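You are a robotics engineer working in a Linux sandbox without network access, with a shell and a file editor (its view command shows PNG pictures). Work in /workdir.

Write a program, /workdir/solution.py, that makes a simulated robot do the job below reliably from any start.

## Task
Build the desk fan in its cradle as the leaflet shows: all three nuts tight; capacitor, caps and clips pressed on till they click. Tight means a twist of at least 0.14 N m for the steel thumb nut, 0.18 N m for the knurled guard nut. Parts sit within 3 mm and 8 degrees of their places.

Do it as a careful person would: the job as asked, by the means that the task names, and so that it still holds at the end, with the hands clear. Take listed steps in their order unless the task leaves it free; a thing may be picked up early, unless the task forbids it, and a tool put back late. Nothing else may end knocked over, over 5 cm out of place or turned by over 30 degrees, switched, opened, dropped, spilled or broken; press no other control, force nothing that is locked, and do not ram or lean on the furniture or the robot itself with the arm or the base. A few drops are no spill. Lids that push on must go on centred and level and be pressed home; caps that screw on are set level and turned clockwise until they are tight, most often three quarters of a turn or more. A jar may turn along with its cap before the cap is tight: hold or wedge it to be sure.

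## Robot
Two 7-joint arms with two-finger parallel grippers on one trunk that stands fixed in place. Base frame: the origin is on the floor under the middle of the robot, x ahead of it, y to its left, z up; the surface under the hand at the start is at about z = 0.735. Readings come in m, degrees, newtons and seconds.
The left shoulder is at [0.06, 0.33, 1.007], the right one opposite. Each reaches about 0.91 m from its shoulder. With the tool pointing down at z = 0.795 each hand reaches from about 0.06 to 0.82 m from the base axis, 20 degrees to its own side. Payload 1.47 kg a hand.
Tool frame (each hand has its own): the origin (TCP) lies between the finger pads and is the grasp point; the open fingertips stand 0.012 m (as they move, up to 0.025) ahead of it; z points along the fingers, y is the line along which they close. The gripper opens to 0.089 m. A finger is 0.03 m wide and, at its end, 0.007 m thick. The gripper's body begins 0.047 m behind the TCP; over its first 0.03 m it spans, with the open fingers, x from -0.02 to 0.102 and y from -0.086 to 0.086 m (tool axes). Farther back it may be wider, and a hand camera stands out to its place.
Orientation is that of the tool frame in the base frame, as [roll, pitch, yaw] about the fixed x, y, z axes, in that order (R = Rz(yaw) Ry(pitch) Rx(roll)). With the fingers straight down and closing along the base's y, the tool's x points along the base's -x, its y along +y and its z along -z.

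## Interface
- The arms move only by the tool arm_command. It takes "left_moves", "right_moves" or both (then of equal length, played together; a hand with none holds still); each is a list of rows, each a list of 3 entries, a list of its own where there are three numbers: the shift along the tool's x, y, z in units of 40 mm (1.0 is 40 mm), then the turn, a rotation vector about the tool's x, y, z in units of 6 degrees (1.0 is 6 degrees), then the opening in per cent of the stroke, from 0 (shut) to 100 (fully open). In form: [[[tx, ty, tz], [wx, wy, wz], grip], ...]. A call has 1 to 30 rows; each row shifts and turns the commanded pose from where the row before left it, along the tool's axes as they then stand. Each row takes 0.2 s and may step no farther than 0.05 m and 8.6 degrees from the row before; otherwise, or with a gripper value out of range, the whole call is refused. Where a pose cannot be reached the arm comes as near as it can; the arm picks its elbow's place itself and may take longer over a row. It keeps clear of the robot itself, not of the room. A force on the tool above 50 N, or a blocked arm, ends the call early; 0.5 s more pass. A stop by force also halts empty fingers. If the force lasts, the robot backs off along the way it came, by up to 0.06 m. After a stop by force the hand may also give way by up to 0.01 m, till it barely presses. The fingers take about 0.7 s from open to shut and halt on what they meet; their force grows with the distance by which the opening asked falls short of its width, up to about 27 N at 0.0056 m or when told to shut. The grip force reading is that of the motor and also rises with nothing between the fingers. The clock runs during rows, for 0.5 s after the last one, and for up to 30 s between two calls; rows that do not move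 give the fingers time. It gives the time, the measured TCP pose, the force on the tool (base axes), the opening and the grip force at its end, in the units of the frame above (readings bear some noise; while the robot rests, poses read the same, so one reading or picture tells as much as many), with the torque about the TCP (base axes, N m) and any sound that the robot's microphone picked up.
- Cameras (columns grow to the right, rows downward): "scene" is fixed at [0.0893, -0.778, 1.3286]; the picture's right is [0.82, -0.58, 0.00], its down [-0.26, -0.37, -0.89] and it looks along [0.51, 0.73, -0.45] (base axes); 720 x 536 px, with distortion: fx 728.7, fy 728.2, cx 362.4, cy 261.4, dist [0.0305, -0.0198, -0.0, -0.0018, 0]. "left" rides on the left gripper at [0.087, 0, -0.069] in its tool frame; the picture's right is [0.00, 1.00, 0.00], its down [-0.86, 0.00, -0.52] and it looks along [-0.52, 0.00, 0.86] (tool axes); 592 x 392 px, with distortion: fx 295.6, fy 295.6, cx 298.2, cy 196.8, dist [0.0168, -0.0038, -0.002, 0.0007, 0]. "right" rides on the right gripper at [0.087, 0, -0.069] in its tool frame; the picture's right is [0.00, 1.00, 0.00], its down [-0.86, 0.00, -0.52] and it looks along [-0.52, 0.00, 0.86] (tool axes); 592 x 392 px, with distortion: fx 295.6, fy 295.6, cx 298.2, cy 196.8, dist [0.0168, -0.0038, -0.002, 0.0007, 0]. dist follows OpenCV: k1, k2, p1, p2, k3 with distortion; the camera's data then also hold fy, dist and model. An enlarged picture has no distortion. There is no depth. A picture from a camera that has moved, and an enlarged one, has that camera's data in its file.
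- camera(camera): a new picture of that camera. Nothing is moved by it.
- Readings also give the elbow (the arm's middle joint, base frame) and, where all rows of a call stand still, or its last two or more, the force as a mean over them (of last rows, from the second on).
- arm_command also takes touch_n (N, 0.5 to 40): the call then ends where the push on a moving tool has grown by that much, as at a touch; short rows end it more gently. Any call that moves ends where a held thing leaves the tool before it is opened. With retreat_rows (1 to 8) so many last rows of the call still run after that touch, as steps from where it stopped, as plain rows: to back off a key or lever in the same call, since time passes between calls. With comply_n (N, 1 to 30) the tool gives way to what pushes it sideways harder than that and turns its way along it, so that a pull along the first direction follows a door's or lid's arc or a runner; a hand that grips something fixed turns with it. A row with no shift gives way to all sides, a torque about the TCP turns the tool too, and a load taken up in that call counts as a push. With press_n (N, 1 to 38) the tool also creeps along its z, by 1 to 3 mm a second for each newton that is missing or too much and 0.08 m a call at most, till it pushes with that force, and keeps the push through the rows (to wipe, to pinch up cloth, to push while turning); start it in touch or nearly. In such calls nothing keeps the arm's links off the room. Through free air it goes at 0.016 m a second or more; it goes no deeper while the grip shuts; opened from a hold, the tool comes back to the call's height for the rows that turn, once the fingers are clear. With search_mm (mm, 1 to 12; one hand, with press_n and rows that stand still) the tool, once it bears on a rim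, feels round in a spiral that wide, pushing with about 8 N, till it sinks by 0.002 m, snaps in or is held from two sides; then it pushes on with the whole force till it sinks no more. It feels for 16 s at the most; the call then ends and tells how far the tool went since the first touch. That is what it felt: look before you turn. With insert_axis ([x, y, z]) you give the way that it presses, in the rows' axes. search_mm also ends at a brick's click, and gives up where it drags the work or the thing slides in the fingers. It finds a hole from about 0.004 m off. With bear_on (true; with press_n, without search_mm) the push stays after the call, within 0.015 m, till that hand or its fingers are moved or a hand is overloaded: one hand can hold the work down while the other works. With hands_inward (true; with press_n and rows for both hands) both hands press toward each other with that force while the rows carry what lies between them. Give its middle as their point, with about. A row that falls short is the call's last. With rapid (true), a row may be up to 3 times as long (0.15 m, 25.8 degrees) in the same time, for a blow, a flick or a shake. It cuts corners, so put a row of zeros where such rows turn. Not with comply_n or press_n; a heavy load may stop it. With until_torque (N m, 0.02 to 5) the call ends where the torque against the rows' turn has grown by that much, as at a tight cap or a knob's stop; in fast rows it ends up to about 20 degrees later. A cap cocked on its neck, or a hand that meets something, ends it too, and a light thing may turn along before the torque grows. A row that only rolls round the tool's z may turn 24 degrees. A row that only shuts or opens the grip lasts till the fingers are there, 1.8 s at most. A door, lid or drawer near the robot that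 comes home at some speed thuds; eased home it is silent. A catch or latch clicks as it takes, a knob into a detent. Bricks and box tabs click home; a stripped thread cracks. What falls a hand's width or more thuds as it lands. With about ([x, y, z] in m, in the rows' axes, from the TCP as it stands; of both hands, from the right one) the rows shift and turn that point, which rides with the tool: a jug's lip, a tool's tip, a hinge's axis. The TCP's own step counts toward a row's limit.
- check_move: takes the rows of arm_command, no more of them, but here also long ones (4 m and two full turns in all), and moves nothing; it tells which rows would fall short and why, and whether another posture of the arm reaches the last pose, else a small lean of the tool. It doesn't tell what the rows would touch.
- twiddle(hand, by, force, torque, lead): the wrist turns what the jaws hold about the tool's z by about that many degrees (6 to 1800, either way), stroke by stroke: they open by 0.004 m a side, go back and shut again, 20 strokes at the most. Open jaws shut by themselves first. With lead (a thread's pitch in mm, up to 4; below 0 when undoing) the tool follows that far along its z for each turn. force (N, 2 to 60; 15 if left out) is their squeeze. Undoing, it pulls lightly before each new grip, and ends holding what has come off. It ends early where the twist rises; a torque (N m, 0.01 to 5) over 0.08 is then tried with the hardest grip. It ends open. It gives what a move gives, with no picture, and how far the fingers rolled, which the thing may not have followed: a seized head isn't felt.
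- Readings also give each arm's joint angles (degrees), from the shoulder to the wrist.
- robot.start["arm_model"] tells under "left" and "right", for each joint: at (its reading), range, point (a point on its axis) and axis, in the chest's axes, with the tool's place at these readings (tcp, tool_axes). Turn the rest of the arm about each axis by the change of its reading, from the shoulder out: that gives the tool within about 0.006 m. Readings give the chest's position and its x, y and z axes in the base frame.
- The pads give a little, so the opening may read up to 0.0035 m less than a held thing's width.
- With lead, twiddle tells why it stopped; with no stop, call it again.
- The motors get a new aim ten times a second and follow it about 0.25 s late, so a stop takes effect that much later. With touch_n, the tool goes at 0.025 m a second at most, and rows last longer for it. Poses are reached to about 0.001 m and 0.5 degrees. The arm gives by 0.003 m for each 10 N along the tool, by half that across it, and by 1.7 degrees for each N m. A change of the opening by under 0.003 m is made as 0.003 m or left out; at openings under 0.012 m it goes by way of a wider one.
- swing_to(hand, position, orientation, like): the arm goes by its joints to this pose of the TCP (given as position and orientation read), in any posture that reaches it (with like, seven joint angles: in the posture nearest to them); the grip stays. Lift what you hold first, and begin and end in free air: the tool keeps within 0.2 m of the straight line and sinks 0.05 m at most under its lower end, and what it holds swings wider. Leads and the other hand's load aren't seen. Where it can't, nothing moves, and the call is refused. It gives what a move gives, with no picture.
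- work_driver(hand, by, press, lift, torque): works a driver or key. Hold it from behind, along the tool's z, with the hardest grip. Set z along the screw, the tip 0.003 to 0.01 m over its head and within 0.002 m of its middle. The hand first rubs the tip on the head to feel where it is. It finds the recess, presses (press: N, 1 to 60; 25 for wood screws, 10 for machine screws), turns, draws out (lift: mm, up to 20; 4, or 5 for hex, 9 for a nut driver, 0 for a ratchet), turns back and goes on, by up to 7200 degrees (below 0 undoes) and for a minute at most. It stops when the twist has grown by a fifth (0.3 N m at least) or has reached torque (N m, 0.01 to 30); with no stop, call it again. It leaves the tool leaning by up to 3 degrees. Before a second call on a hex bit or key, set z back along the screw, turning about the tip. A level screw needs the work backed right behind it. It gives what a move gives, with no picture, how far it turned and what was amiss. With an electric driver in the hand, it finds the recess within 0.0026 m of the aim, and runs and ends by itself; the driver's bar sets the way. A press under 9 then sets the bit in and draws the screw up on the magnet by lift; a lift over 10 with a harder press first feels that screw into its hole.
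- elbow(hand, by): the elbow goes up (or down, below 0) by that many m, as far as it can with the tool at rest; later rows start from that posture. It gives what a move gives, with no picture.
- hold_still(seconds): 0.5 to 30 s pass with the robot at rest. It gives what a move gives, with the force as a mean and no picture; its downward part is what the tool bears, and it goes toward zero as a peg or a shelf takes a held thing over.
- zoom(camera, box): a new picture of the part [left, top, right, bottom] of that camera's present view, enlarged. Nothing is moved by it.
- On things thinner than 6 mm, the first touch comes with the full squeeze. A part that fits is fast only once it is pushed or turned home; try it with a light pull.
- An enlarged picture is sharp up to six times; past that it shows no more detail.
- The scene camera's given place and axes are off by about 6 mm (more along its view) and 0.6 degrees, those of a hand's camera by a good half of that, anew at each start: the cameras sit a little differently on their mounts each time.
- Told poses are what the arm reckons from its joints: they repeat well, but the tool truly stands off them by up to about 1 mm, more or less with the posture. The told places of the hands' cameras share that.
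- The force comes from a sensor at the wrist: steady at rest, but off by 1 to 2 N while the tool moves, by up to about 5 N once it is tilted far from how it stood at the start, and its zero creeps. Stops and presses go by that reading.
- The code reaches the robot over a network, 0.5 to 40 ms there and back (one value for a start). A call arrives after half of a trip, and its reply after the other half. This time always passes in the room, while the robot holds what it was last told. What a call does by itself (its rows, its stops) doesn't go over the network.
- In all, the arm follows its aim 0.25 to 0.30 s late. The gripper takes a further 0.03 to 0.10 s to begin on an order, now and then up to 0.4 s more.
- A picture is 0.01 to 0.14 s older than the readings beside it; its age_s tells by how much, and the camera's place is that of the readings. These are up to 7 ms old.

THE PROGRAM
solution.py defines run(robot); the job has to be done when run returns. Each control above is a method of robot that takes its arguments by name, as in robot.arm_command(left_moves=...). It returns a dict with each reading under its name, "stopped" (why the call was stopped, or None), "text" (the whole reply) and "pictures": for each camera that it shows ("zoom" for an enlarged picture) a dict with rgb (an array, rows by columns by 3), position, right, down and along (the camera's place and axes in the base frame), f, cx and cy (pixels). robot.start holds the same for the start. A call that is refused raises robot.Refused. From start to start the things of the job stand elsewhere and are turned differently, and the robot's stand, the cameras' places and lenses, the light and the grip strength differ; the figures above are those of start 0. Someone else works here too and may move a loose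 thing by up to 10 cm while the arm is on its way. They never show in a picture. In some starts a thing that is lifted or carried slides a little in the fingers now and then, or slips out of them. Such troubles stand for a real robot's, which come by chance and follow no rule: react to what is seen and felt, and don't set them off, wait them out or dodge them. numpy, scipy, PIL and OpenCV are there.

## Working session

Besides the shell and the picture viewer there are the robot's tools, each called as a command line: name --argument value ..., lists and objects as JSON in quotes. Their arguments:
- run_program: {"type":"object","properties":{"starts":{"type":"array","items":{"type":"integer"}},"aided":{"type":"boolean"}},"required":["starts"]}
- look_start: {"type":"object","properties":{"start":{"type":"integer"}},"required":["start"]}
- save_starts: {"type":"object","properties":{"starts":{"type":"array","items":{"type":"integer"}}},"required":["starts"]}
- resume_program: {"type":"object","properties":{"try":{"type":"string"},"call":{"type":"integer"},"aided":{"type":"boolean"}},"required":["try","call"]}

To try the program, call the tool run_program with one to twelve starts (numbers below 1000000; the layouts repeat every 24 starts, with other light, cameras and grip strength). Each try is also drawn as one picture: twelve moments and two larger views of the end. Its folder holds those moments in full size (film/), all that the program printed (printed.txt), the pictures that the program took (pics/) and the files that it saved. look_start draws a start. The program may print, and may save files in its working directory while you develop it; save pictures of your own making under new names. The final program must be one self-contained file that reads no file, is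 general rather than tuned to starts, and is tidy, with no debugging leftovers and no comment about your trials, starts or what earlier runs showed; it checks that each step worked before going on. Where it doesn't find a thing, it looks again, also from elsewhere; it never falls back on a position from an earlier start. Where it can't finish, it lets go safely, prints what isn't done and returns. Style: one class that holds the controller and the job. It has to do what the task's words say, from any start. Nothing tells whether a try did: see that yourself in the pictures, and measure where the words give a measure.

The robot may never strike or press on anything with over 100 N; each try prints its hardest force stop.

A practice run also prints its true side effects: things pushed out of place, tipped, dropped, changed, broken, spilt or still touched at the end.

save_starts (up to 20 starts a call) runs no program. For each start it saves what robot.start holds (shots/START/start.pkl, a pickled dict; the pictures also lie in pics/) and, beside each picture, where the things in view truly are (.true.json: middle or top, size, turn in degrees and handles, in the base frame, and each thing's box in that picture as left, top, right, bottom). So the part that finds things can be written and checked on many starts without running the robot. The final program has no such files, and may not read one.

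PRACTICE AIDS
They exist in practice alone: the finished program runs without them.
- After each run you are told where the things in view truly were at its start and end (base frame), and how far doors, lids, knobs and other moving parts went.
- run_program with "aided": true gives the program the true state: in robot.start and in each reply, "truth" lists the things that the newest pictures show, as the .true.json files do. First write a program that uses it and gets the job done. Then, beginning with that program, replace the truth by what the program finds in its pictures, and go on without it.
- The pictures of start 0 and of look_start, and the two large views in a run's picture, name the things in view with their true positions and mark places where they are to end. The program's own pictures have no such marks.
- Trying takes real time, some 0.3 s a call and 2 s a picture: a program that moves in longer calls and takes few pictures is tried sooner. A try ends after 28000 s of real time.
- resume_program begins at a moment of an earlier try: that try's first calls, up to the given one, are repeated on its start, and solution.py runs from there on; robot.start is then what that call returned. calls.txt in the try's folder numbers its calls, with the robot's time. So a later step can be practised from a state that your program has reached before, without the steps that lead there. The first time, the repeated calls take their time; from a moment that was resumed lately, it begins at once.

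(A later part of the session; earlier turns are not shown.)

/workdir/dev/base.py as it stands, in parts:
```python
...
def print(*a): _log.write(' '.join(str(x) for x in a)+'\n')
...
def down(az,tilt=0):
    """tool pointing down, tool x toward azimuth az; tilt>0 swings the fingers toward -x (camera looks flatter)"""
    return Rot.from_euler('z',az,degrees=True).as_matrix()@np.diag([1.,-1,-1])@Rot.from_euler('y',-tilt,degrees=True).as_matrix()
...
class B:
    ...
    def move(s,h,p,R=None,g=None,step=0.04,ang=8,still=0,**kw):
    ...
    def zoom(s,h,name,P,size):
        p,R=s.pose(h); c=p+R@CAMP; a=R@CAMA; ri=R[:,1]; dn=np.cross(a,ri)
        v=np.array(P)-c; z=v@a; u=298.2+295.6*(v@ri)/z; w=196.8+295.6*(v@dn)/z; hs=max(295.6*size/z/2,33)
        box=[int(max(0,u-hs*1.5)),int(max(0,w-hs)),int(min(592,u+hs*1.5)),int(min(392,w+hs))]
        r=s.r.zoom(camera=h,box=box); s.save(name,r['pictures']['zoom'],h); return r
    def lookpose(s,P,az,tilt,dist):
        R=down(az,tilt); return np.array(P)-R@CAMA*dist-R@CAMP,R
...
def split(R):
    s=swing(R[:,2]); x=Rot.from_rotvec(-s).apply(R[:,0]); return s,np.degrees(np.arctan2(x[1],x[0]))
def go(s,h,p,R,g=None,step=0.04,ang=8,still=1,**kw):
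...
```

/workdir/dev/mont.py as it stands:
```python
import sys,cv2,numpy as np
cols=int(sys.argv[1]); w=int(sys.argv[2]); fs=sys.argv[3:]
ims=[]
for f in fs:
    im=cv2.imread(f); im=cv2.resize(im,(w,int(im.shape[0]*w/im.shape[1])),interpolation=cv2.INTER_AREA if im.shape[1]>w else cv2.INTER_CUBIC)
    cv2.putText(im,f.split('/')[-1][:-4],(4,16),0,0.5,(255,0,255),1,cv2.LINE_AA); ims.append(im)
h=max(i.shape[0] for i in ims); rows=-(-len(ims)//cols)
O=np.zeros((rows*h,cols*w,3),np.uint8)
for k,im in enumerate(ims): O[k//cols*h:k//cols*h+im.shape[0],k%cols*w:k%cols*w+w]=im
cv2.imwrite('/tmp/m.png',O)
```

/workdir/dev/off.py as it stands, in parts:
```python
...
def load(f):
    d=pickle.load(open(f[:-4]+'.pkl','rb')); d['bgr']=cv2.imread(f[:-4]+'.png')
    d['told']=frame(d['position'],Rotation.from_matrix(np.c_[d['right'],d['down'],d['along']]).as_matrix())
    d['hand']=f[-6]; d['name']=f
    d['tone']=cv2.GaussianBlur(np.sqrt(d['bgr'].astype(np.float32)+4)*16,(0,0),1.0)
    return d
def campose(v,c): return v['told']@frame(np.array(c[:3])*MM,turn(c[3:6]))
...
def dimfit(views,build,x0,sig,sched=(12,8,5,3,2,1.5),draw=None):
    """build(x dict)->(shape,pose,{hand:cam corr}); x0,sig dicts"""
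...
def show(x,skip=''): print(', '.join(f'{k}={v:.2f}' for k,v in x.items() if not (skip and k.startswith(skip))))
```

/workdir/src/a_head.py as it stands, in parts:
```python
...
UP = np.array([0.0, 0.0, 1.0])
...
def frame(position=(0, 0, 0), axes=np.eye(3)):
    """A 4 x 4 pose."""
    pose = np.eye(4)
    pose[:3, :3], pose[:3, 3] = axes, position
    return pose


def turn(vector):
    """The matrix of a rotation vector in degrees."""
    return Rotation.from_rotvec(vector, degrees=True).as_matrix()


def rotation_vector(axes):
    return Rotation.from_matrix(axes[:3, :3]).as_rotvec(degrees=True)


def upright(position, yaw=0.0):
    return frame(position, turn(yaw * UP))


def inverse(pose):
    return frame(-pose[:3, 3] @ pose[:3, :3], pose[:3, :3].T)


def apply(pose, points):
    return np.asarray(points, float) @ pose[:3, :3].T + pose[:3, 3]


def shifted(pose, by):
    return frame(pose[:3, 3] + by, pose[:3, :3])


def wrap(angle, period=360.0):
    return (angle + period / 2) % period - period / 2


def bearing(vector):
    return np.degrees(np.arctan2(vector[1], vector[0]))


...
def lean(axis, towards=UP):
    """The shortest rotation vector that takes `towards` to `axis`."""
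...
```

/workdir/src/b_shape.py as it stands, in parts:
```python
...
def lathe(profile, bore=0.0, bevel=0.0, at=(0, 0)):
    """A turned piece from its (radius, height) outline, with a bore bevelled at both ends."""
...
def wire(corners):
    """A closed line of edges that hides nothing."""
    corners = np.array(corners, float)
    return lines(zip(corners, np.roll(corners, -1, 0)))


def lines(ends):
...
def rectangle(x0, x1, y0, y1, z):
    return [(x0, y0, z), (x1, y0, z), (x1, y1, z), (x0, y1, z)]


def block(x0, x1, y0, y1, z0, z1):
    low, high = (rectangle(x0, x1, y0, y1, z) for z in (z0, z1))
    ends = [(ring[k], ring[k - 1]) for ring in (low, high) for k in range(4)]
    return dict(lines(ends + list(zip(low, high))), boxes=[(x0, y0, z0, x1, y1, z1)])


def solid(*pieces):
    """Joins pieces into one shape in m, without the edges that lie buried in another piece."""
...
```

View /tmp/m.png

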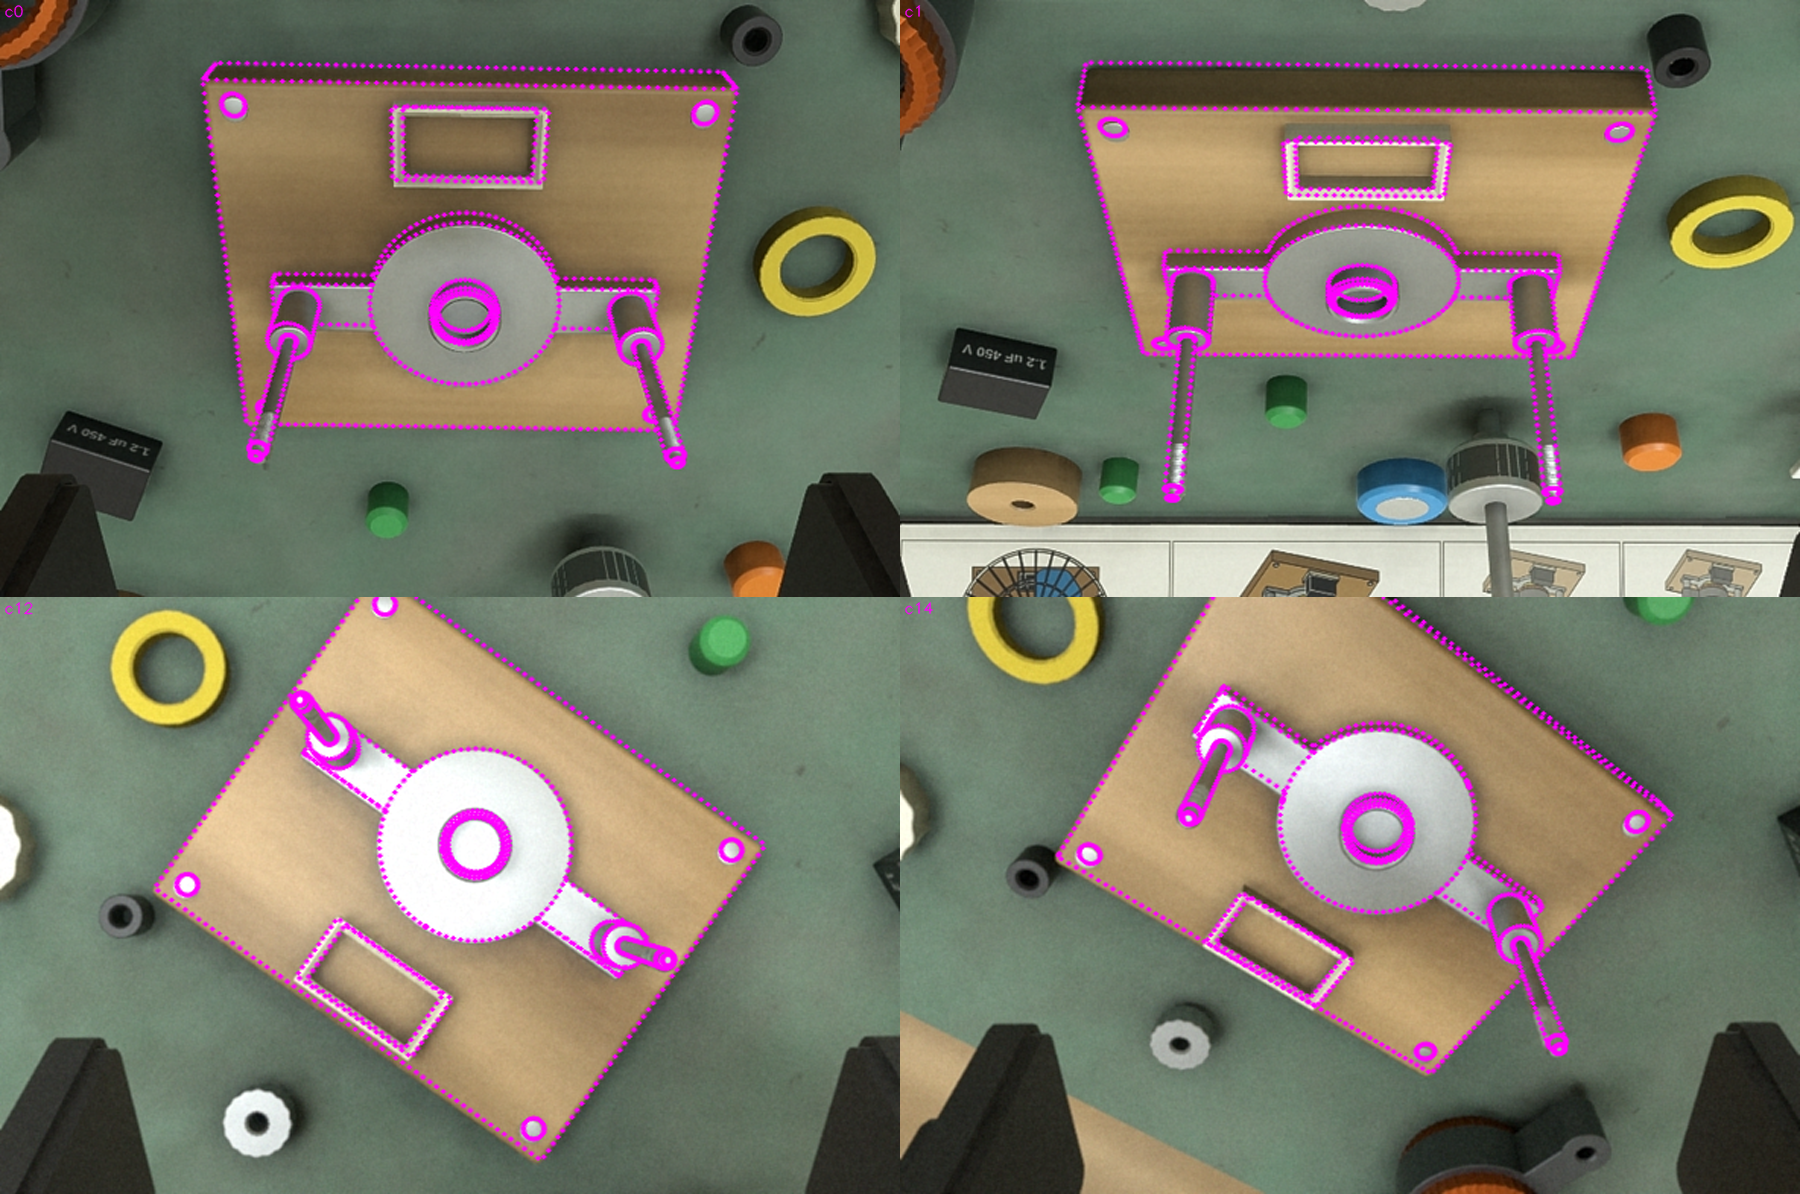

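```bash
cd /workdir; cat > dev/fit_cradle2.py <<'E'
exec(open('/workdir/dev/off.py').read())
V=[load(f) for f in sorted(glob.glob('/workdir/runs/006_start1/cradle_*.png'))]
x=pickle.load(open('/workdir/dev/cradle1.pkl','rb'))
def cams(x): return {v['name']:[x[f'v{k}_{i}']+x[f"c{v['hand']}{i}"] for i in range(6)]+[x[f"c{v['hand']}6"]] for k,v in enumerate(V)}
def build(x):
    g=type('o',(),x); 
    p=[lathe([(g.dr,g.bz),(g.dr,g.dz)]), block(-g.barx,g.barx,-g.bary,g.bary,g.bz,g.barz),
       lathe([(g.br,g.dz),(g.br,g.bt-0.8)]),lathe([(g.br2,g.bt)])]
    for s in (-1,1):
        p+=[lathe([(g.pr,g.barz),(g.pr,g.pz),(g.sr,g.pz),(g.sr,g.sz-2.5)],at=(0,s*g.sy)),lathe([(g.tr,g.sz)],at=(0,s*g.sy))]
        for sx in (g.s0,g.s1): p+=[lathe([(g.scr,g.scz)],at=(sx,s*g.scy))]
    p+=[block(g.hx-g.hw,g.hx+g.hw,-g.hl,g.hl,g.bz,g.hz)]
    return solid(*p),upright(np.array([g.X,g.Y,g.Z])*MM,g.yaw),cams(x)
for k in ['bx0','bx1','by','bb','iw','il','iz']: x.pop(k)
x.update(sy=48,bz=15,dr=28,dz=21,br=10,bt=29,br2=9,sr=2.5,hw=11.3,hl=20.3,scz=15.6,s0=-58,s1=42,scy=62,hx=-50,hz=21,pz=40,pr=6,barx=7,bary=56,barz=21)
sig={k:1 for k in x}
for k in range(len(V)):
    for i in range(6): x[f'v{k}_{i}']=0.; sig[f'v{k}_{i}']=1 if i<3 else 0.2
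sig.update(Z=2,sy=0,bz=0,cl6=1,cr6=1,cl2=3,cr2=3)
x=dimfit(V,build,x,sig,sched=(5,4,3,2,2,1.5,1.5),draw='c'); show(x,'v')
T=build(x)[1]; C=cams(x)
for k,v in enumerate(V):
    c=[x[f"c{v['hand']}{i}"] for i in range(6)]
    A=campose(v,c)@inverse(campose(v,C[v['name']]))@T
    print(v['name'][-6:-4],(apply(A,[0,0,0.03])-apply(T,[0,0,0.03]))*1000,rotation_vector(A@inverse(T)),v['q'])
E
time python3 dev/fit_cradle2.py; python3 dev/mont.py 2 900 /tmp/c{1,14}.png
```

```text
rms px 0.59 support 0.62
X=590.03, Y=43.05, Z=735.04, yaw=-0.04, bz=15.00, dr=27.67, dz=20.91, barx=7.57, bary=55.59, barz=20.71, br=9.51, bt=27.11, pr=5.78, pz=40.35, sr=2.32, sz=86.92, tr=1.39, sy=48.00, s0=-58.08, s1=41.96, scy=62.01, scr=3.12, hx=-50.04, hw=11.07, hl=20.13, hz=21.46, cl0=0.02, cl1=-1.13, cl2=-3.76, cl3=0.24, cl4=0.18, cl5=0.17, cl6=-0.11, cr0=-4.00, cr1=1.68, cr2=-2.71, cr3=-0.37, cr4=0.06, cr5=0.14, cr6=0.17, br2=8.10, scz=16.12
l0 [0.88 0.01 0.17] [ 0.   -0.05  0.01] [32.4, 20.9, -1.6, 100.0, 0.9, 59.1, -148.7]
l1 [0.88 0.27 0.03] [ 0.03 -0.04  0.04] [41.7, -4.0, 0.2, 137.4, -32.6, 31.9, -111.7]
l2 [ 0.95 -0.   -0.09] [-0.   -0.04 -0.02] [35.3, 27.5, -3.2, 90.0, 1.7, 62.7, -87.3]
l3 [ 0.9  -0.04 -0.19] [ 0.   -0.06  0.02] [47.5, 6.8, -17.6, 133.4, 8.6, 9.3, -6.3]
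l4 [ 0.94 -0.34  0.04] [-0.02 -0.09  0.03] [48.1, -4.2, -18.8, 125.5, -2.6, 27.6, 2.0]
l5 [0.89 0.01 0.22] [ 0.02 -0.06 -0.04] [45.1, 28.7, -19.3, 93.8, 11.3, 54.3, -6.7]
l6 [0.96 0.09 0.47] [-0.03 -0.05 -0.02] [53.7, 31.8, -35.8, 90.0, 20.0, 64.5, 74.3]
l7 [0.8  0.2  0.59] [-0.03 -0.03  0.05] [67.6, 29.2, -48.6, 98.9, 24.4, 63.0, 132.1]
l8 [0.54 0.06 0.17] [-0.01 -0.04  0.03] [70.2, -18.3, -54.3, 135.6, -1.6, 40.6, 137.4]
r0 [-1.21 -0.26  0.09] [0.   0.09 0.02] [53.3, 30.8, -20.7, 87.1, 11.5, 64.0, -155.4]
r1 [-0.27 -0.18 -0.28] [-0.01  0.04  0.  ] [74.5, 3.6, -27.5, 129.4, -29.2, 31.5, -115.2]
r2 [-1.25 -0.23  0.25] [-0.05  0.13  0.01] [56.4, 39.1, -25.8, 75.3, 16.8, 69.4, -95.6]
r3 [-0.65  0.19 -0.22] [ 0.04  0.09 -0.  ] [78.5, 18.6, -42.0, 122.1, 37.0, 15.4, -27.4]
r4 [-0.85  0.13 -0.29] [0.02 0.08 0.  ] [91.4, 7.2, -57.4, 116.4, 11.8, 29.1, -8.3]
r5 [-1.05  0.08  0.15] [-0.02  0.1  -0.01] [64.1, 43.5, -41.7, 78.9, 30.8, 63.7, -16.6]
r6 [-1.05 -0.03 -0.09] [0.04 0.06 0.02] [66.4, 49.9, -56.1, 73.5, 40.7, 76.9, 66.4]
r7 [-1.46  0.22 -0.16] [0.01 0.11 0.02] [79.3, 50.8, -68.8, 84.6, 47.8, 77.1, 121.7]
r8 [-1.46  0.43 -0.89] [0.01 0.15 0.06] [110.6, 27.7, -98.4, 123.4, 52.4, 59.0, 101.0]
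real	0m6.596s
user	0m7.352s
sys	0m0.160s
```

View /tmp/m.png

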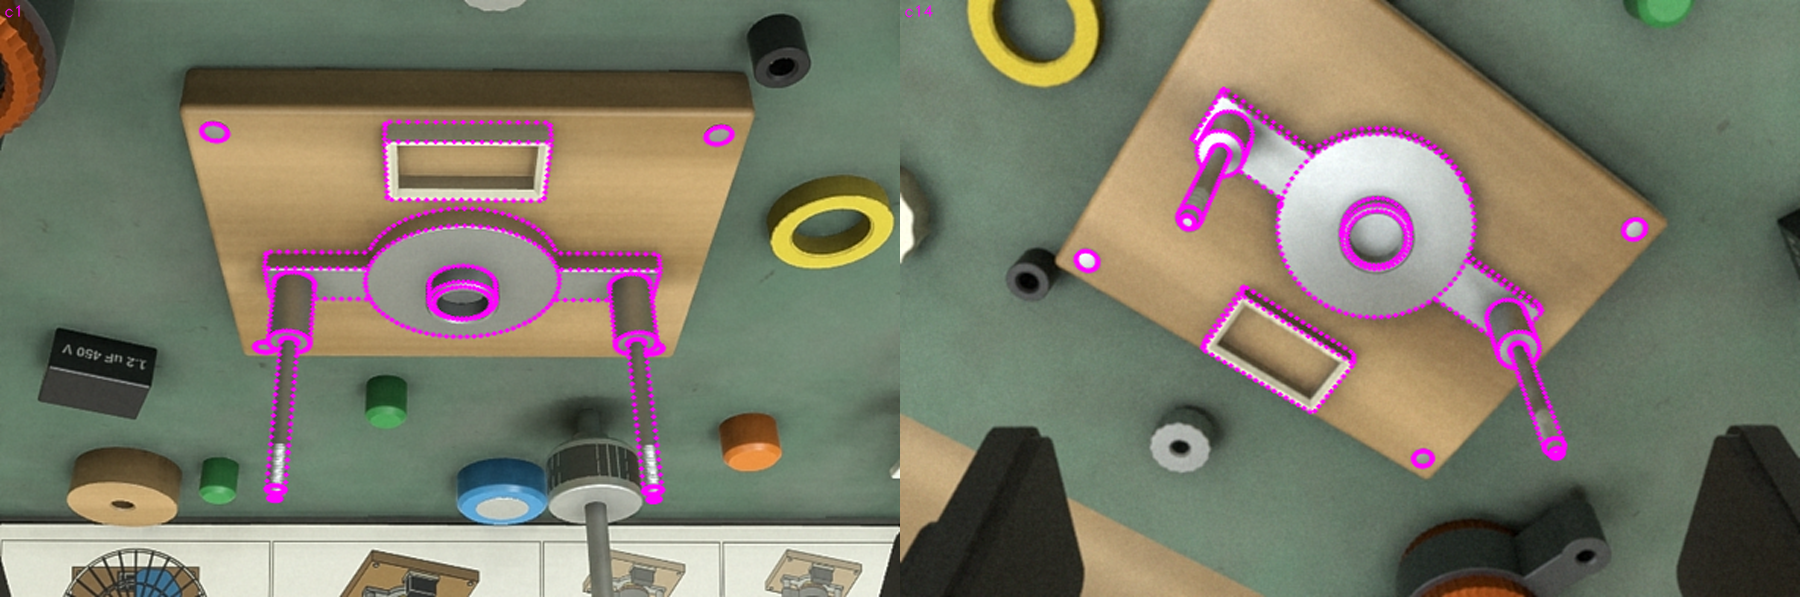

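```bash
cd /workdir; cat > dev/fit_parts.py <<'E'
exec(open('/workdir/dev/off.py').read())
CAM={'l':[0.02,-1.13,-3.76,.24,.18,.17],'r':[-4.0,1.68,-2.71,-.37,.06,.14]}; OFF={'l':0.9,'r':-1.0}
def part(name,files,X,Y,yaw,fn,sched=(10,8,6,4,3,2,2,1.5),fix=(),**dims):
    V=[load(f) for p in files for f in sorted(glob.glob(f'/workdir/runs/006_start1/{p}.png'))]
    def build(x):
        g=type('o',(),x)
        return solid(*fn(g)),upright(np.array([g.X,g.Y,g.Z])*MM,g.yaw),{v['name']:[CAM[v['hand']][i]+x.get(f'v{k}_{i}',0) for i in range(6)] for k,v in enumerate(V)}
    x=dict(X=X+OFF[V[0]['hand']],Y=Y,Z=735,yaw=yaw,**dims); sig={k:1.5 for k in x}
    for k in range(len(V)):
        for i in range(3): x[f'v{k}_{i}']=0.; sig[f'v{k}_{i}']=0.3
    for k in fix: sig[k]=0
    x=dimfit(V,build,x,{k:(2 if k in('X','Y','Z','yaw') and k not in fix else 0) for k in x},sched=(16,12,9,6,4))
    x=dimfit(V,build,x,sig,sched=sched,draw=name); print(name,end=': '); show(x,'v')
tube=lambda g:[lathe([(g.r,0),(g.r,g.h)],g.b,g.c)]
cap=lambda g:[lathe([(g.r,0),(g.r,g.h1),(g.r2,g.h)])]
sel=sys.argv[1:]
def want(n): return not sel or n in sel
if want('small'):
    part('ring',['oil*'],581,149,0,tube,r=17,h=8,b=10.5,c=.7,fix=['yaw','h'])
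    part('bush',['bronze*'],375,213,0,tube,r=7,h=12,b=4.3,c=.8,fix=['yaw','h'])
    part('collar',['thrust*'],382,70,0,tube,r=9,h=10,b=4.3,c=.8,fix=['yaw','h'])
    part('sleeve',['spacer*'],513,116,0,tube,r=6.5,h=12,b=3,c=.8,fix=['yaw','h'])
    part('nut',['steel*'],486,48,0,lambda g:[lathe([(g.r,g.z0),(g.r,g.h)],g.b,g.c)],r=9.7,z0=2,h=12,b=2.7,c=.8,fix=['yaw','Z'])
    part('gnut',['knurl*'],502,168,0,tube,r=17.5,h=11,b=9.3,c=.8,fix=['yaw','h'])
    part('spinner',['spinner*','motor_rotor*'],714,157,0,cap,r=11,h1=12,r2=8.5,h=15,fix=['yaw','Z'])
if want('stator'):
    part('stator',['motor_stator*'],491,-73,168,lambda g:[lathe([(g.cr,0),(g.cr,g.z0),(g.r,g.z0),(g.r,g.z1),(g.cr,g.z1),(g.cr,g.h-2),(g.tr,g.h)],g.b),
      *[lathe([(g.er,g.z0),(g.er,g.z1)],g.eb,g.ec,at=(s*48,0)) for s in(-1,1)],block(26,44,-g.w,g.w,g.z0,g.z1),block(-44,-26,-g.w,g.w,g.z0,g.z1)],cr=26,z0=6,r=28,z1=30,h=36,tr=24,b=19,er=8.5,eb=3,ec=.8,w=7,fix=['Z'])
if want('bell'):
    part('bell',['motor_end*'],437,-208,-47,lambda g:[lathe([(g.r,0),(g.r,g.t),(g.nr,g.t),(g.nr,g.f0),(g.fr,g.f0),(g.fr,g.f1),(g.tr,g.f1),(g.tr,g.h-1.5),(g.tr2,g.h)],g.b,.5),
      *[lathe([(g.er,0),(g.er,g.t)],g.eb,g.ec,at=(s*48,0)) for s in(-1,1)],block(26,44,-g.w,g.w,0,g.t),block(-44,-26,-g.w,g.w,0,g.t),block(-g.kl,g.kl,-g.kw,g.kw,g.f1,g.kz)],r=28,t=4,nr=13,f0=20,fr=20,f1=23,tr=9,tr2=7.5,h=39,b=4.4,er=8.5,eb=3,ec=.8,w=6,kl=14,kw=6,kz=25.5,fix=['Z'])
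if want('rotor'):
    part('rotor',['motor_rotor*','far_l*','cradle_l1'],703,93,0,lambda g:[lathe([(4,0),(4,g.z0),(g.r,g.z0),(g.r,g.z1),(g.s,g.z1),(g.s,g.z2),(g.s2,g.z2),(g.s2,g.h-2),(g.tr,g.h)])],z0=20,r=17,z1=38,s=4,z2=100,s2=3,h=120,tr=2,fix=['Z','yaw'])
if want('front'):
    part('front',['front*'],674,-243,4,lambda g:[lathe([(g.r,0),(g.r,g.t)],g.b),lathe([(g.pr,g.p0),(g.pr,g.p1),(g.kr,g.p1),(g.kr,g.h-1.5),(g.kr2,g.h)]),lathe([(g.mr,g.mz)]),
      *[lathe([(g.er,0),(g.er,g.et)],g.eb,.5,at=(s*g.ex,0)) for s in(-1,1)]],r=85.5,t=8,b=82.5,pr=20,p0=26,p1=29,kr=12,kr2=11,h=39,mr=44,mz=24,er=9,et=3,eb=3.7,ex=96,fix=['Z'])
if want('rear'):
    part('rear',['rear*'],694,306,-93,lambda g:[lathe([(g.r,g.r0),(g.r,g.r1)],g.b),wire(rectangle(-g.px,g.px,-g.py,g.py,g.pz)),wire(rectangle(-g.hx,g.hx,-g.hy,g.hy,g.pz)),
      *[lathe([(g.pr,g.t1),(g.pr,g.h-2),(g.pr2,g.h)],at=(s*g.ex,0)) for s in(-1,1)],block(84,g.tx,-g.ty,g.ty,g.t0,g.t1),block(-g.tx,-84,-g.ty,g.ty,g.t0,g.t1)],r=85.5,r0=18,r1=30,b=82.5,px=25,py=23,pz=3,hx=14,hy=9.5,pr=3,pr2=2,t0=27,t1=30,h=44,ex=96,tx=105,ty=9,fix=['Z'])
if want('cap'):
    part('cap',['motor_cap*'],663,-81,-114,lambda g:[block(-g.a,g.a,-g.b,g.b,0,g.h)],a=17,b=13,h=16,fix=['Z'])
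E
time python3 dev/fit_parts.py | grep -v '^rms'; python3 dev/mont.py 3 660 /tmp/{stator2,bell1,bell3,rotor1,front0,front1,rear0,rear2,cap1}.png
```

```text
ring: X=581.62, Y=149.09, Z=734.13, yaw=0.00, r=16.91, h=8.00, b=10.91, c=0.16
bush: X=375.18, Y=212.55, Z=734.89, yaw=0.00, r=6.92, h=12.00, b=4.28, c=0.75
collar: X=382.14, Y=69.35, Z=734.19, yaw=0.00, r=8.95, h=10.00, b=4.24, c=0.09
sleeve: X=513.22, Y=116.08, Z=734.48, yaw=0.00, r=6.29, h=12.00, b=3.01, c=0.69
nut: X=485.26, Y=47.91, Z=735.00, yaw=0.00, r=9.91, z0=3.80, h=12.65, b=2.92, c=0.75
gnut: X=501.94, Y=167.39, Z=733.95, yaw=0.00, r=18.06, h=11.00, b=9.40, c=0.11
spinner: X=713.50, Y=156.73, Z=735.00, yaw=0.00, r=10.92, h1=12.55, r2=8.98, h=14.63
stator: X=489.59, Y=-72.54, Z=735.00, yaw=168.35, cr=25.38, z0=8.14, r=27.86, z1=27.91, h=36.25, tr=23.65, b=20.65, er=8.31, eb=2.92, ec=0.38, w=6.92
bell: X=436.38, Y=-207.21, Z=735.00, yaw=-47.31, r=27.85, t=4.91, nr=12.78, f0=23.54, fr=19.58, f1=24.03, tr=8.92, tr2=7.96, h=39.34, b=3.92, er=8.30, eb=3.44, ec=0.06, w=6.94, kl=13.43, kw=6.06, kz=24.47
rotor: X=703.04, Y=93.43, Z=735.00, yaw=0.00, z0=21.45, r=16.63, z1=37.76, s=3.71, z2=97.38, s2=3.23, h=119.99, tr=1.96
front: X=673.70, Y=-242.16, Z=735.00, yaw=4.18, r=85.92, t=9.10, b=82.21, pr=23.15, p0=27.96, p1=27.92, kr=13.10, kr2=13.15, h=38.74, mr=46.86, mz=24.62, er=8.94, et=1.83, eb=3.47, ex=96.48
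rear: X=693.42, Y=305.87, Z=735.00, yaw=-93.02, r=85.38, r0=17.44, r1=28.97, b=81.78, px=25.14, py=23.12, pz=2.19, hx=13.65, hy=9.43, pr=2.75, pr2=0.97, t0=28.36, t1=28.88, h=44.48, ex=96.08, tx=104.91, ty=8.98
cap: X=661.89, Y=-80.86, Z=735.00, yaw=-113.47, a=16.46, b=12.75, h=16.07
real	0m7.471s
user	0m7.444s
sys	0m0.169s
```

View /tmp/m.png

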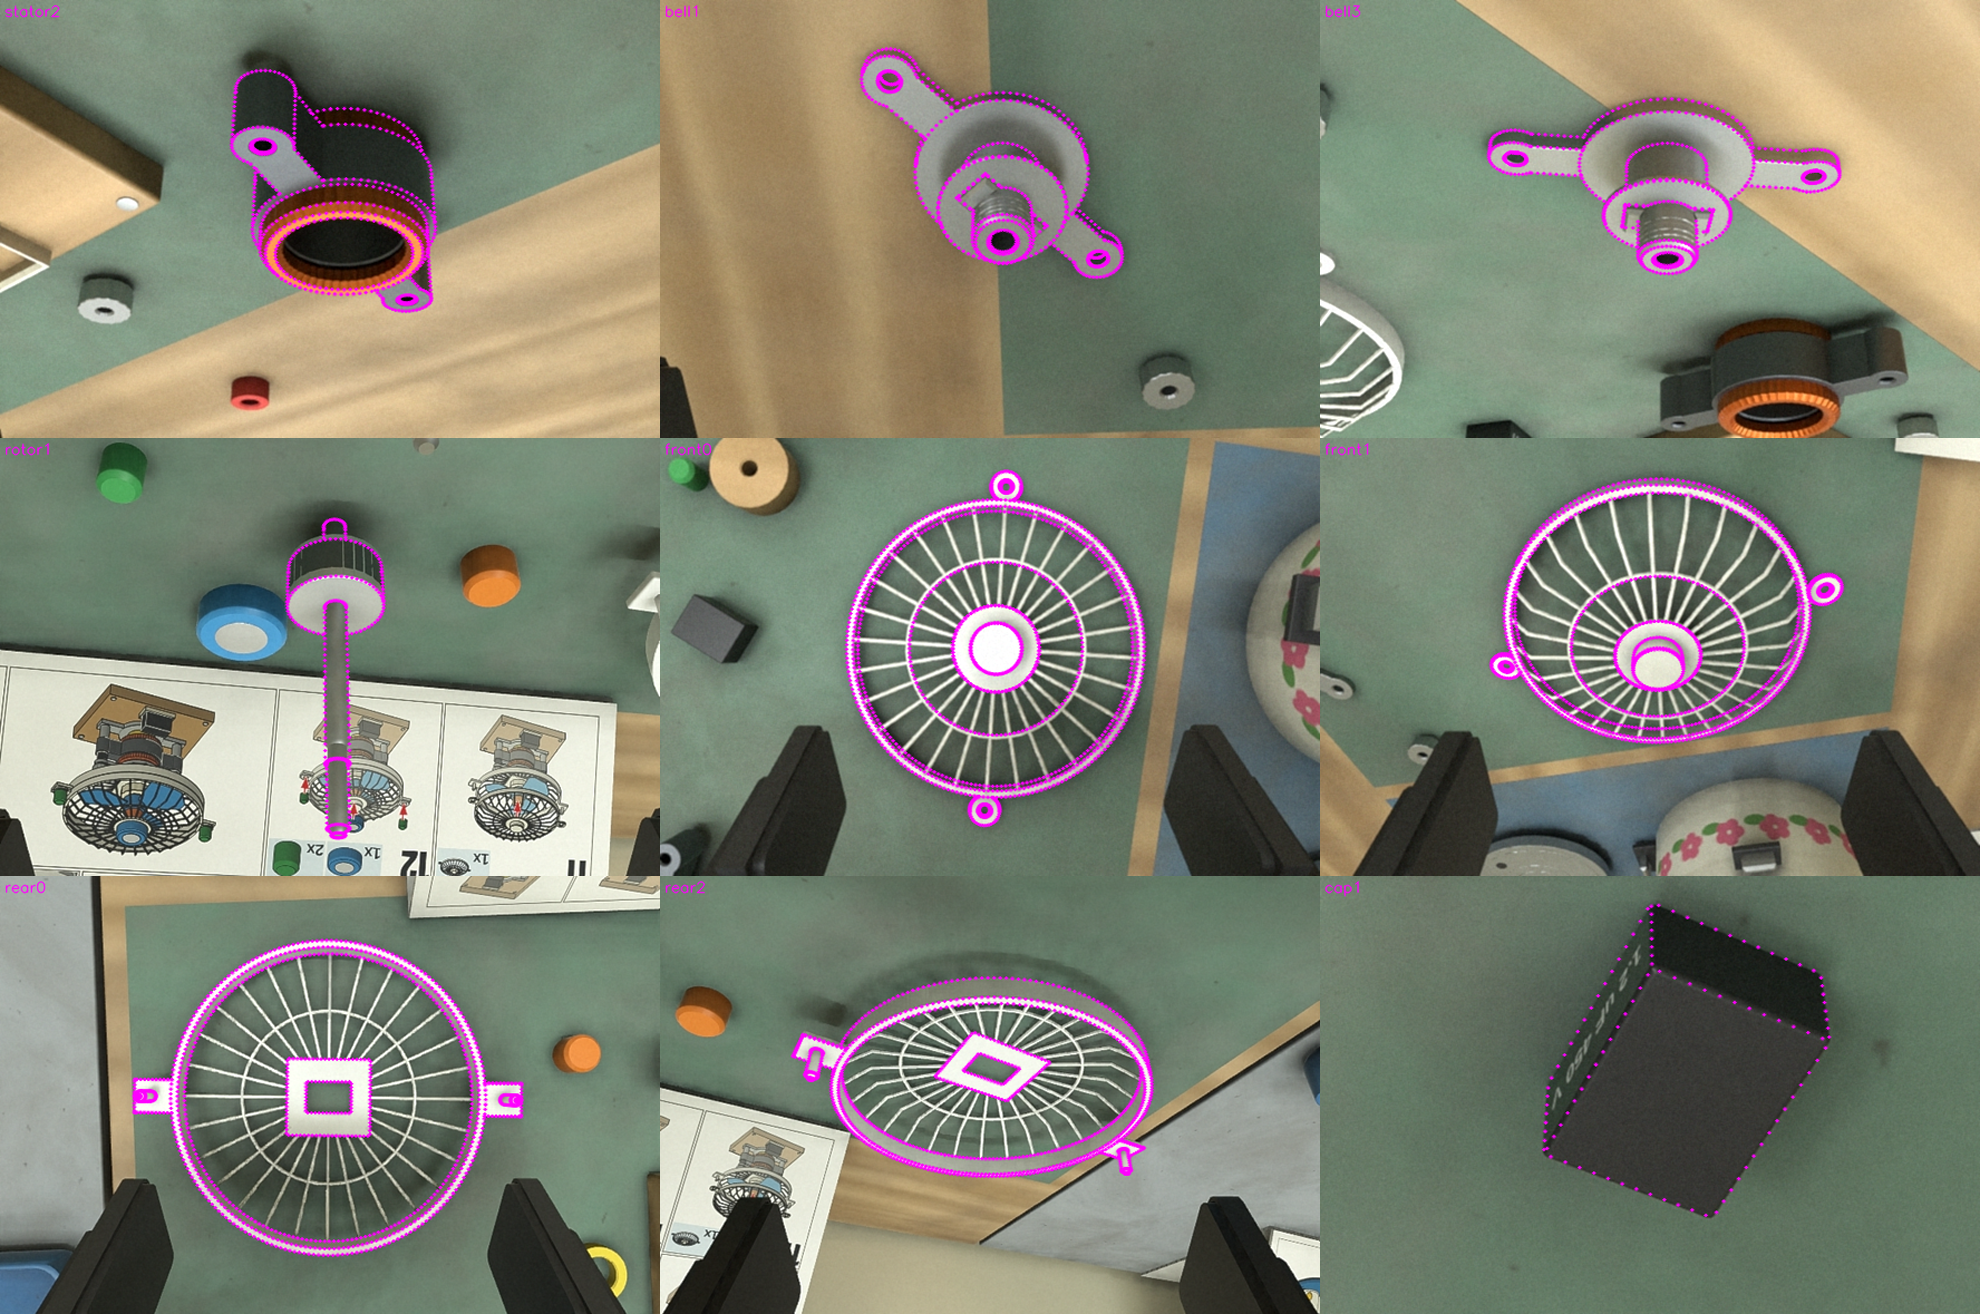

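```bash
cd /workdir; cat >> dev/fit_parts.py <<'E'
if 'more' in sel:
    L=lambda n: load(f'/workdir/runs/006_start1/{n}.png')
    def onz(v,uv,z):
        o,d=ray(v,CAM[v['hand']],uv); return (o+d*(z/1000+.735-o[2])/d[2])*1000
    s=592/500
    b=onz(L('far_l0'),np.array([248,79])*s,14); c=onz(L('far_r0'),np.array([155,193])*s,17); p=onz(L('far_r0'),np.array([429,154])*s,15); print(b,c,p)
    part('badge',['far_l*','motor_rotor*','cradle_l1'],b[0]-.9,b[1],0,lambda g:[lathe([(g.r,0),(g.r,g.h1),(g.r2,g.h)]),lathe([(g.w,g.h+.3)])],r=17,h1=12,r2=14.5,h=14,w=10,fix=['yaw','Z'])
    part('clip',['far_r*','cradle_r[0123]','cradle_r8'],c[0]+1,c[1],0,cap,r=7,h1=15,r2=5,h=17,fix=['yaw','Z'])
    part('puck',['far_r*','cradle_r1'],p[0]+1,p[1],0,tube,r=20,h=15,b=4.3,c=0.1,fix=['yaw','Z','c'])
    def blade(g):
        out=[lathe([(g.r,0),(g.r,g.h)],g.b,.5)]
        pts=np.array([(getattr(g,f'x{i}'),getattr(g,f'y{i}')) for i in range(7)]); pts=np.c_[pts,g.z+g.k/100*pts[:,1]]
        for a in (0,120,240):
            q=pts@turn(a*UP).T; out.append(lines(zip(q,q[1:])))
        return out
    v=L('fan_propeller_l0'); hub=onz(v,np.array([270,175])*s,18); print(hub)
    T=inverse(upright(hub*[1,1,0],76))
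    for u in [(241,168),(174,98),(150,99),(118,146),(132,196),(156,214),(241,182),(288,148),(291,60),(312,45),(362,55),(394,103),(385,126),(301,165)]: print(apply(T,onz(v,np.array(u)*s,9)))
    # leaflet and surroundings
    for n,us in [('rear_fan_guard_l0',[(311,32),(499,24),(92,22),(75,100)]),('far_r0',[(215,0),(499,135)]),('front_fan_guard_r0',[(400,20),(362,290),(445,130)])]:
        print(n,[onz(L(n),np.array(u)*s,0)[:2]-[590,43] for u in us])
E
python3 dev/fit_parts.py more | grep -v '^rms'; python3 - <<'E'
import cv2,numpy as np
a=cv2.imread('/workdir/runs/003_start3/z20.png'); b=cv2.imread('/workdir/runs/006_start1/scene.png')
import glob
print(glob.glob('/workdir/runs/006_start1/film/*'))
E
python3 dev/mont.py 3 640 runs/003_start3/z{15,16,19,20}.png runs/006_start1/scene.png runs/006_start1/film/05*
```

```text
[759.96  63.59 749.  ] [683.1   16.82 752.  ] [754.81 -92.21 750.  ]
badge: X=760.56, Y=63.75, Z=735.00, yaw=0.00, r=18.79, h1=11.98, r2=10.95, h=13.87, w=10.91
clip: X=681.71, Y=17.70, Z=735.00, yaw=0.00, r=7.11, h1=13.34, r2=7.28, h=13.61
puck: X=754.58, Y=-91.86, Z=735.00, yaw=0.00, r=21.95, h=15.73, b=4.30, c=0.10
[485.52 290.05 753.  ]
[ 13.33  -0.8  744.  ]
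[ 49.26 -27.17 744.  ]
[ 60.03 -24.8  744.  ]
[ 70.75  -0.97 744.  ]
[ 60.43  20.55 744.  ]
[ 48.15  26.79 744.  ]
[ 12.22   5.54 744.  ]
[ -6.38 -13.62 744.  ]
[ -0.73 -53.79 744.  ]
[ -9.06 -62.28 744.  ]
[-32.57 -61.77 744.  ]
[-50.95 -42.54 744.  ]
[-48.69 -31.37 744.  ]
[-13.64  -6.95 744.  ]
rear_fan_guard_l0 [array([209.98, 207.98]), array([210.57,  55.86]), array([224.72, 382.86]), array([162.99, 399.05])]
far_r0 [array([190.88, -10.08]), array([ 190.67, -167.29])]
front_fan_guard_r0 [array([ 208.74, -383.71]), array([  -6.51, -384.52]), array([ 128.14, -431.37])]
['/workdir/runs/006_start1/film/06_134s.png', '/workdir/runs/006_start1/film/07_165s.png', '/workdir/runs/006_start1/film/10_275s.png', '/workdir/runs/006_start1/film/00_0s.png', '/workdir/runs/006_start1/film/11_293s.png', '/workdir/runs/006_start1/film/04_84s.png', '/workdir/runs/006_start1/film/05_108s.png', '/workdir/runs/006_start1/film/01_18s.png', '/workdir/runs/006_start1/film/08_202s.png', '/workdir/runs/006_start1/film/09_228s.png', '/workdir/runs/006_start1/film/02_42s.png', '/workdir/runs/006_start1/film/03_57s.png']
```

View /tmp/m.png

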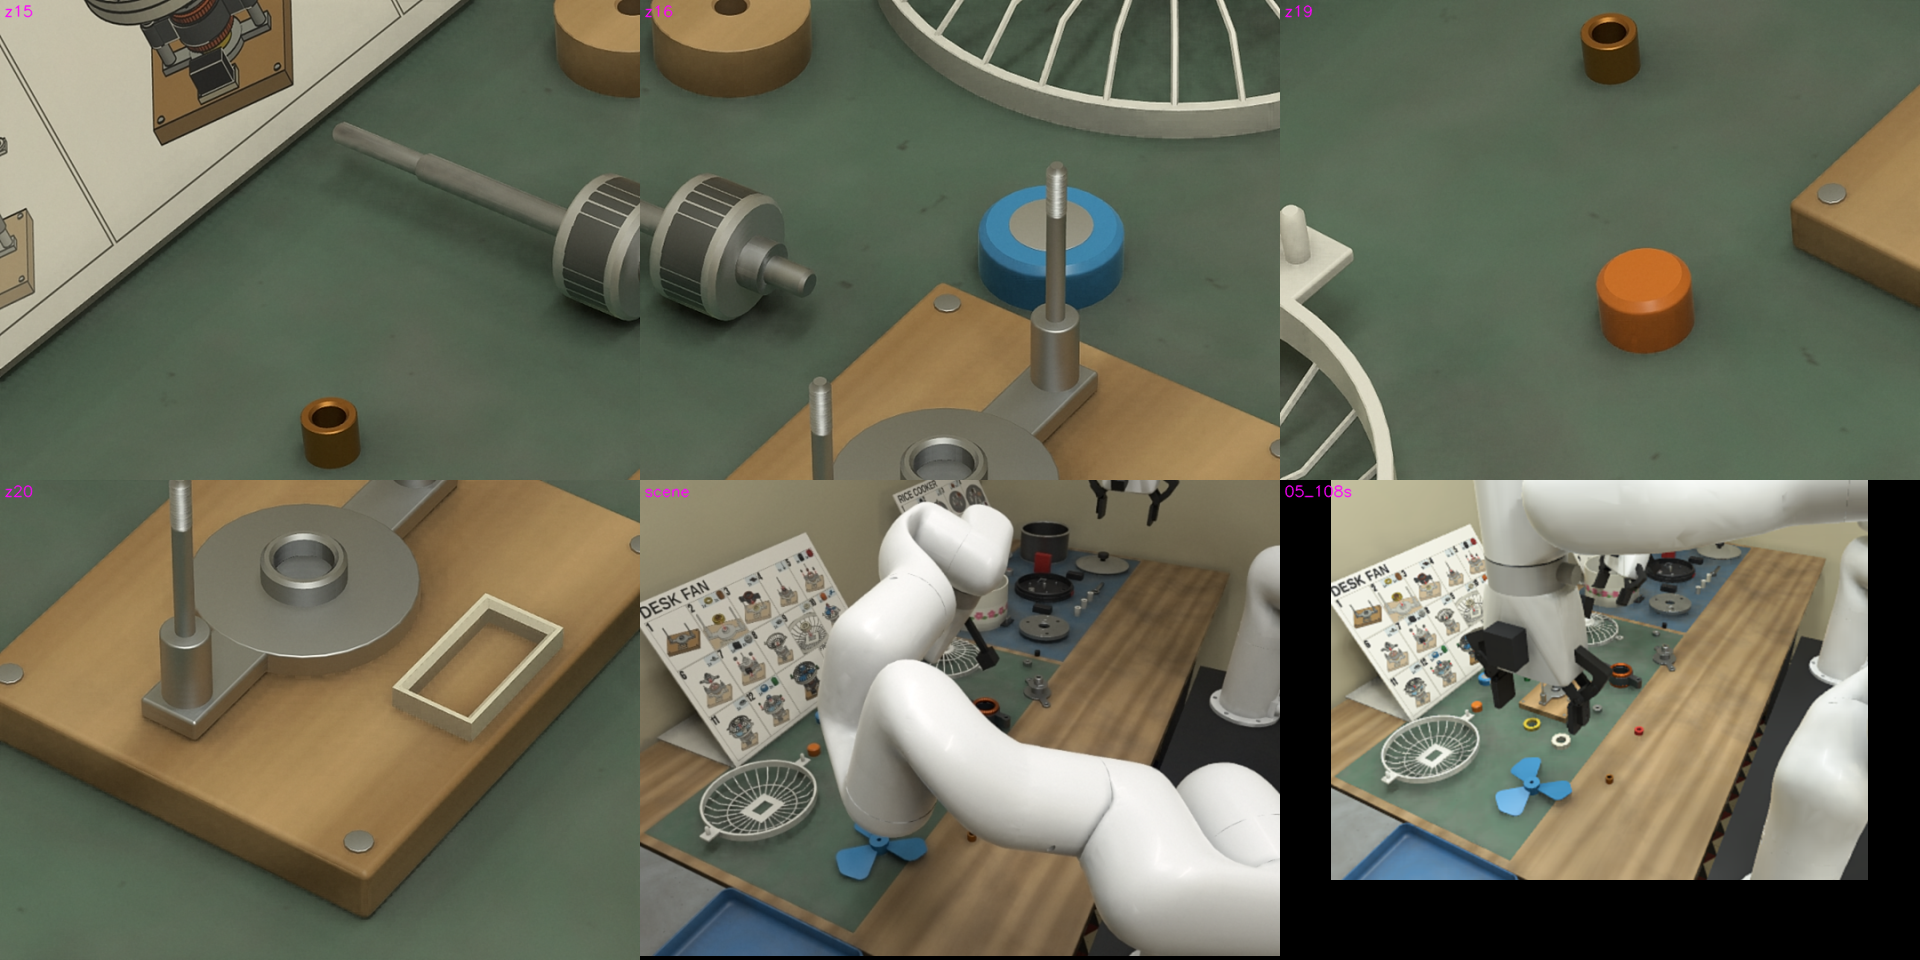

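```bash
cd /workdir; cat > dev/t_arm.py <<'E'
def kinematics(model, angles):
    pose, points, axes = np.eye(4), [], []
    for point, axis, angle in zip(np.array(model["point"]), np.array(model["axis"]), angles - np.array(model["at"])):
        points.append(apply(pose, point)); axes.append(pose[:3, :3] @ axis)
        spin = cv2.Rodrigues(np.radians(angle) * axis / np.linalg.norm(axis))[0]
        pose = pose @ frame(point - spin @ point, spin)
    return pose @ frame(model["tcp"], np.array(model["tool_axes"]).T), np.array(points), np.array(axes)
def ik(model,h,goal):
    goal=shifted(goal,[0,0,-1.007]); sg=1 if h=='right' else -1
    rad=bearing(goal[:3,3]-0.247*goal[:3,2]-model['point'][0])
    az=bearing(turn(-lean(goal[:3,2],-UP))@goal[:3,0])
    q=np.array([sg*rad,20,0,105,0,55,-sg*wrap(az-rad)],float); free=[0,1,3,4,5,6]
    for it in range(60):
        T,P,A=kinematics(model,q)
        e=np.r_[goal[:3,3]-T[:3,3],0.3*np.radians(rotation_vector(goal@inverse(T)))]
        if np.linalg.norm(e)<2e-4: return q
        J=np.c_[np.cross(A,T[:3,3]-P),0.3*A].T[:,free]
        d=np.degrees(J.T@np.linalg.solve(J@J.T+1e-4*np.eye(6),e)); q[free]+=d*min(1,15/abs(d).max())
    return None
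def run(robot):
    b=B(robot); M=robot.start['arm_model']
    def sw(h,p,R):
        T=frame(p,R); q=ik(M[h],h,T); t=b.last['clock']
        try: b.last=robot.swing_to(hand=h,position=list(map(float,p)),orientation=Rot.from_matrix(R).as_euler('xyz',degrees=True).tolist(),like=q.tolist())
        except robot.Refused as e: print('refused',e); return
        b.cmd[h]=(np.array(p,float),R); P,Q=b.pose(h)
        print('swing',h,np.round(q),b.last[h+'_joint angles'],np.round((P-p)*1000,1),np.round(rotation_vector(R.T@Q),1),'dt',round(b.last['clock']-t,1),b.last['stopped'],b.last['text'].split('\n')[-1][:200])
    sw('left',[0.36,0.42,1.05],down(-90)); sw('right',[0.36,-0.42,1.05],down(90))
    # gripper portraits
    sw('right',[0.40,-0.08,0.95],down(0))
    P=np.array([0.42,-0.08,1.0])
    p,R=b.lookpose(P,90,55,0.40); sw('left',p,R)
    b.zoom('left','side',P,0.30)
    b.go('right',[0.40,-0.08,0.95],down(90),25,still=4); b.zoom('left','front25',P,0.30)
    b.go('right',[0.40,-0.08,0.95],down(90),70,still=4); b.zoom('left','front70',P,0.30)
    b.go('right',[0.40,-0.08,0.95],down(0),25,still=4); b.zoom('left','side25',P+[-0.02,0,-0.03],0.14)
    sw('left',[0.36,0.42,1.05],down(-90))
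    h='right'
    for tilt in (0,-15,-30,-45,-58,15,30):
        R=down(-90,tilt); sw(h,[0.46,-0.35,0.81],R)
        b.move(h,[0.46,-0.35,0.735],R,step=0.004,touch_n=2.5); print('TOUCH',tilt,b.last['right_position'],'sharp corner',0.735+0.0252*np.cos(np.radians(tilt))+0.015*abs(np.sin(np.radians(tilt))))
        b.move(h,[0.46,-0.35,0.86],R)
E
cat src/a_head.py dev/base.py dev/t_arm.py > solution.py
```

```text
(no output)
```

run_program --starts '[0]'

```text
start 0: the program ran to its end; ended at 72 s after 33 calls; force stops 0; side effects: none; picture: runs/007_start0/film.png
truly, at the start (base frame, m): bronze bush middle [0.345, 0.213, 0.741], turned 150.0 degrees; oil wick ring middle [0.541, -0.021, 0.739], turned 175.0 degrees; motor stator middle [0.409, -0.156, 0.753], turned 39.0 degrees; motor rotor middle [0.702, 0.096, 0.795], turned -148.0 degrees; thrust collar middle [0.762, 0.054, 0.74], turned 48.0 degrees; spacer sleeve middle [0.52, 0.049, 0.741], turned -14.0 degrees; spacer sleeve middle [0.558, -0.291, 0.741], turned 50.0 degrees; motor end bell middle [0.644, -0.093, 0.754], turned 175.0 degrees; rear fan guard middle [0.76, 0.298, 0.757], turned -90.0 degrees; fan propeller middle [0.585, 0.335, 0.744], turned -90.0 degrees; front fan guard middle [0.75, -0.229, 0.754], turned 0.0 degrees; steel thumb nut middle [0.605, 0.149, 0.741], turned -62.0 degrees; steel thumb nut middle [0.784, 0.004, 0.741], turned 4.0 degrees; motor capacitor middle [0.709, 0.004, 0.743], turned -63.0 degrees; knurled guard nut middle [0.547, 0.234, 0.74], turned -88.0 degrees; spinner cap middle [0.52, 0.131, 0.742], turned -53.0 degrees
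truly, at the end (base frame, m): bronze bush middle [0.345, 0.213, 0.741], turned 150.0 degrees; oil wick ring middle [0.541, -0.021, 0.739], turned 175.0 degrees; motor stator middle [0.409, -0.156, 0.753], turned 39.0 degrees; motor rotor middle [0.702, 0.096, 0.795], turned -148.0 degrees; thrust collar middle [0.762, 0.054, 0.74], turned 48.0 degrees; spacer sleeve middle [0.52, 0.049, 0.741], turned -14.0 degrees; spacer sleeve middle [0.558, -0.291, 0.741], turned 50.0 degrees; motor end bell middle [0.644, -0.093, 0.754], turned 175.0 degrees; rear fan guard middle [0.76, 0.298, 0.757], turned -90.0 degrees; fan propeller middle [0.585, 0.335, 0.744], turned -90.0 degrees; front fan guard middle [0.75, -0.229, 0.754], turned 0.0 degrees; steel thumb nut middle [0.605, 0.149, 0.741], turned -62.0 degrees; steel thumb nut middle [0.784, 0.004, 0.741], turned 4.0 degrees; motor capacitor middle [0.709, 0.004, 0.743], turned -63.0 degrees; knurled guard nut middle [0.547, 0.234, 0.74], turned -88.0 degrees; spinner cap middle [0.52, 0.131, 0.742], turned -53.0 degrees
```

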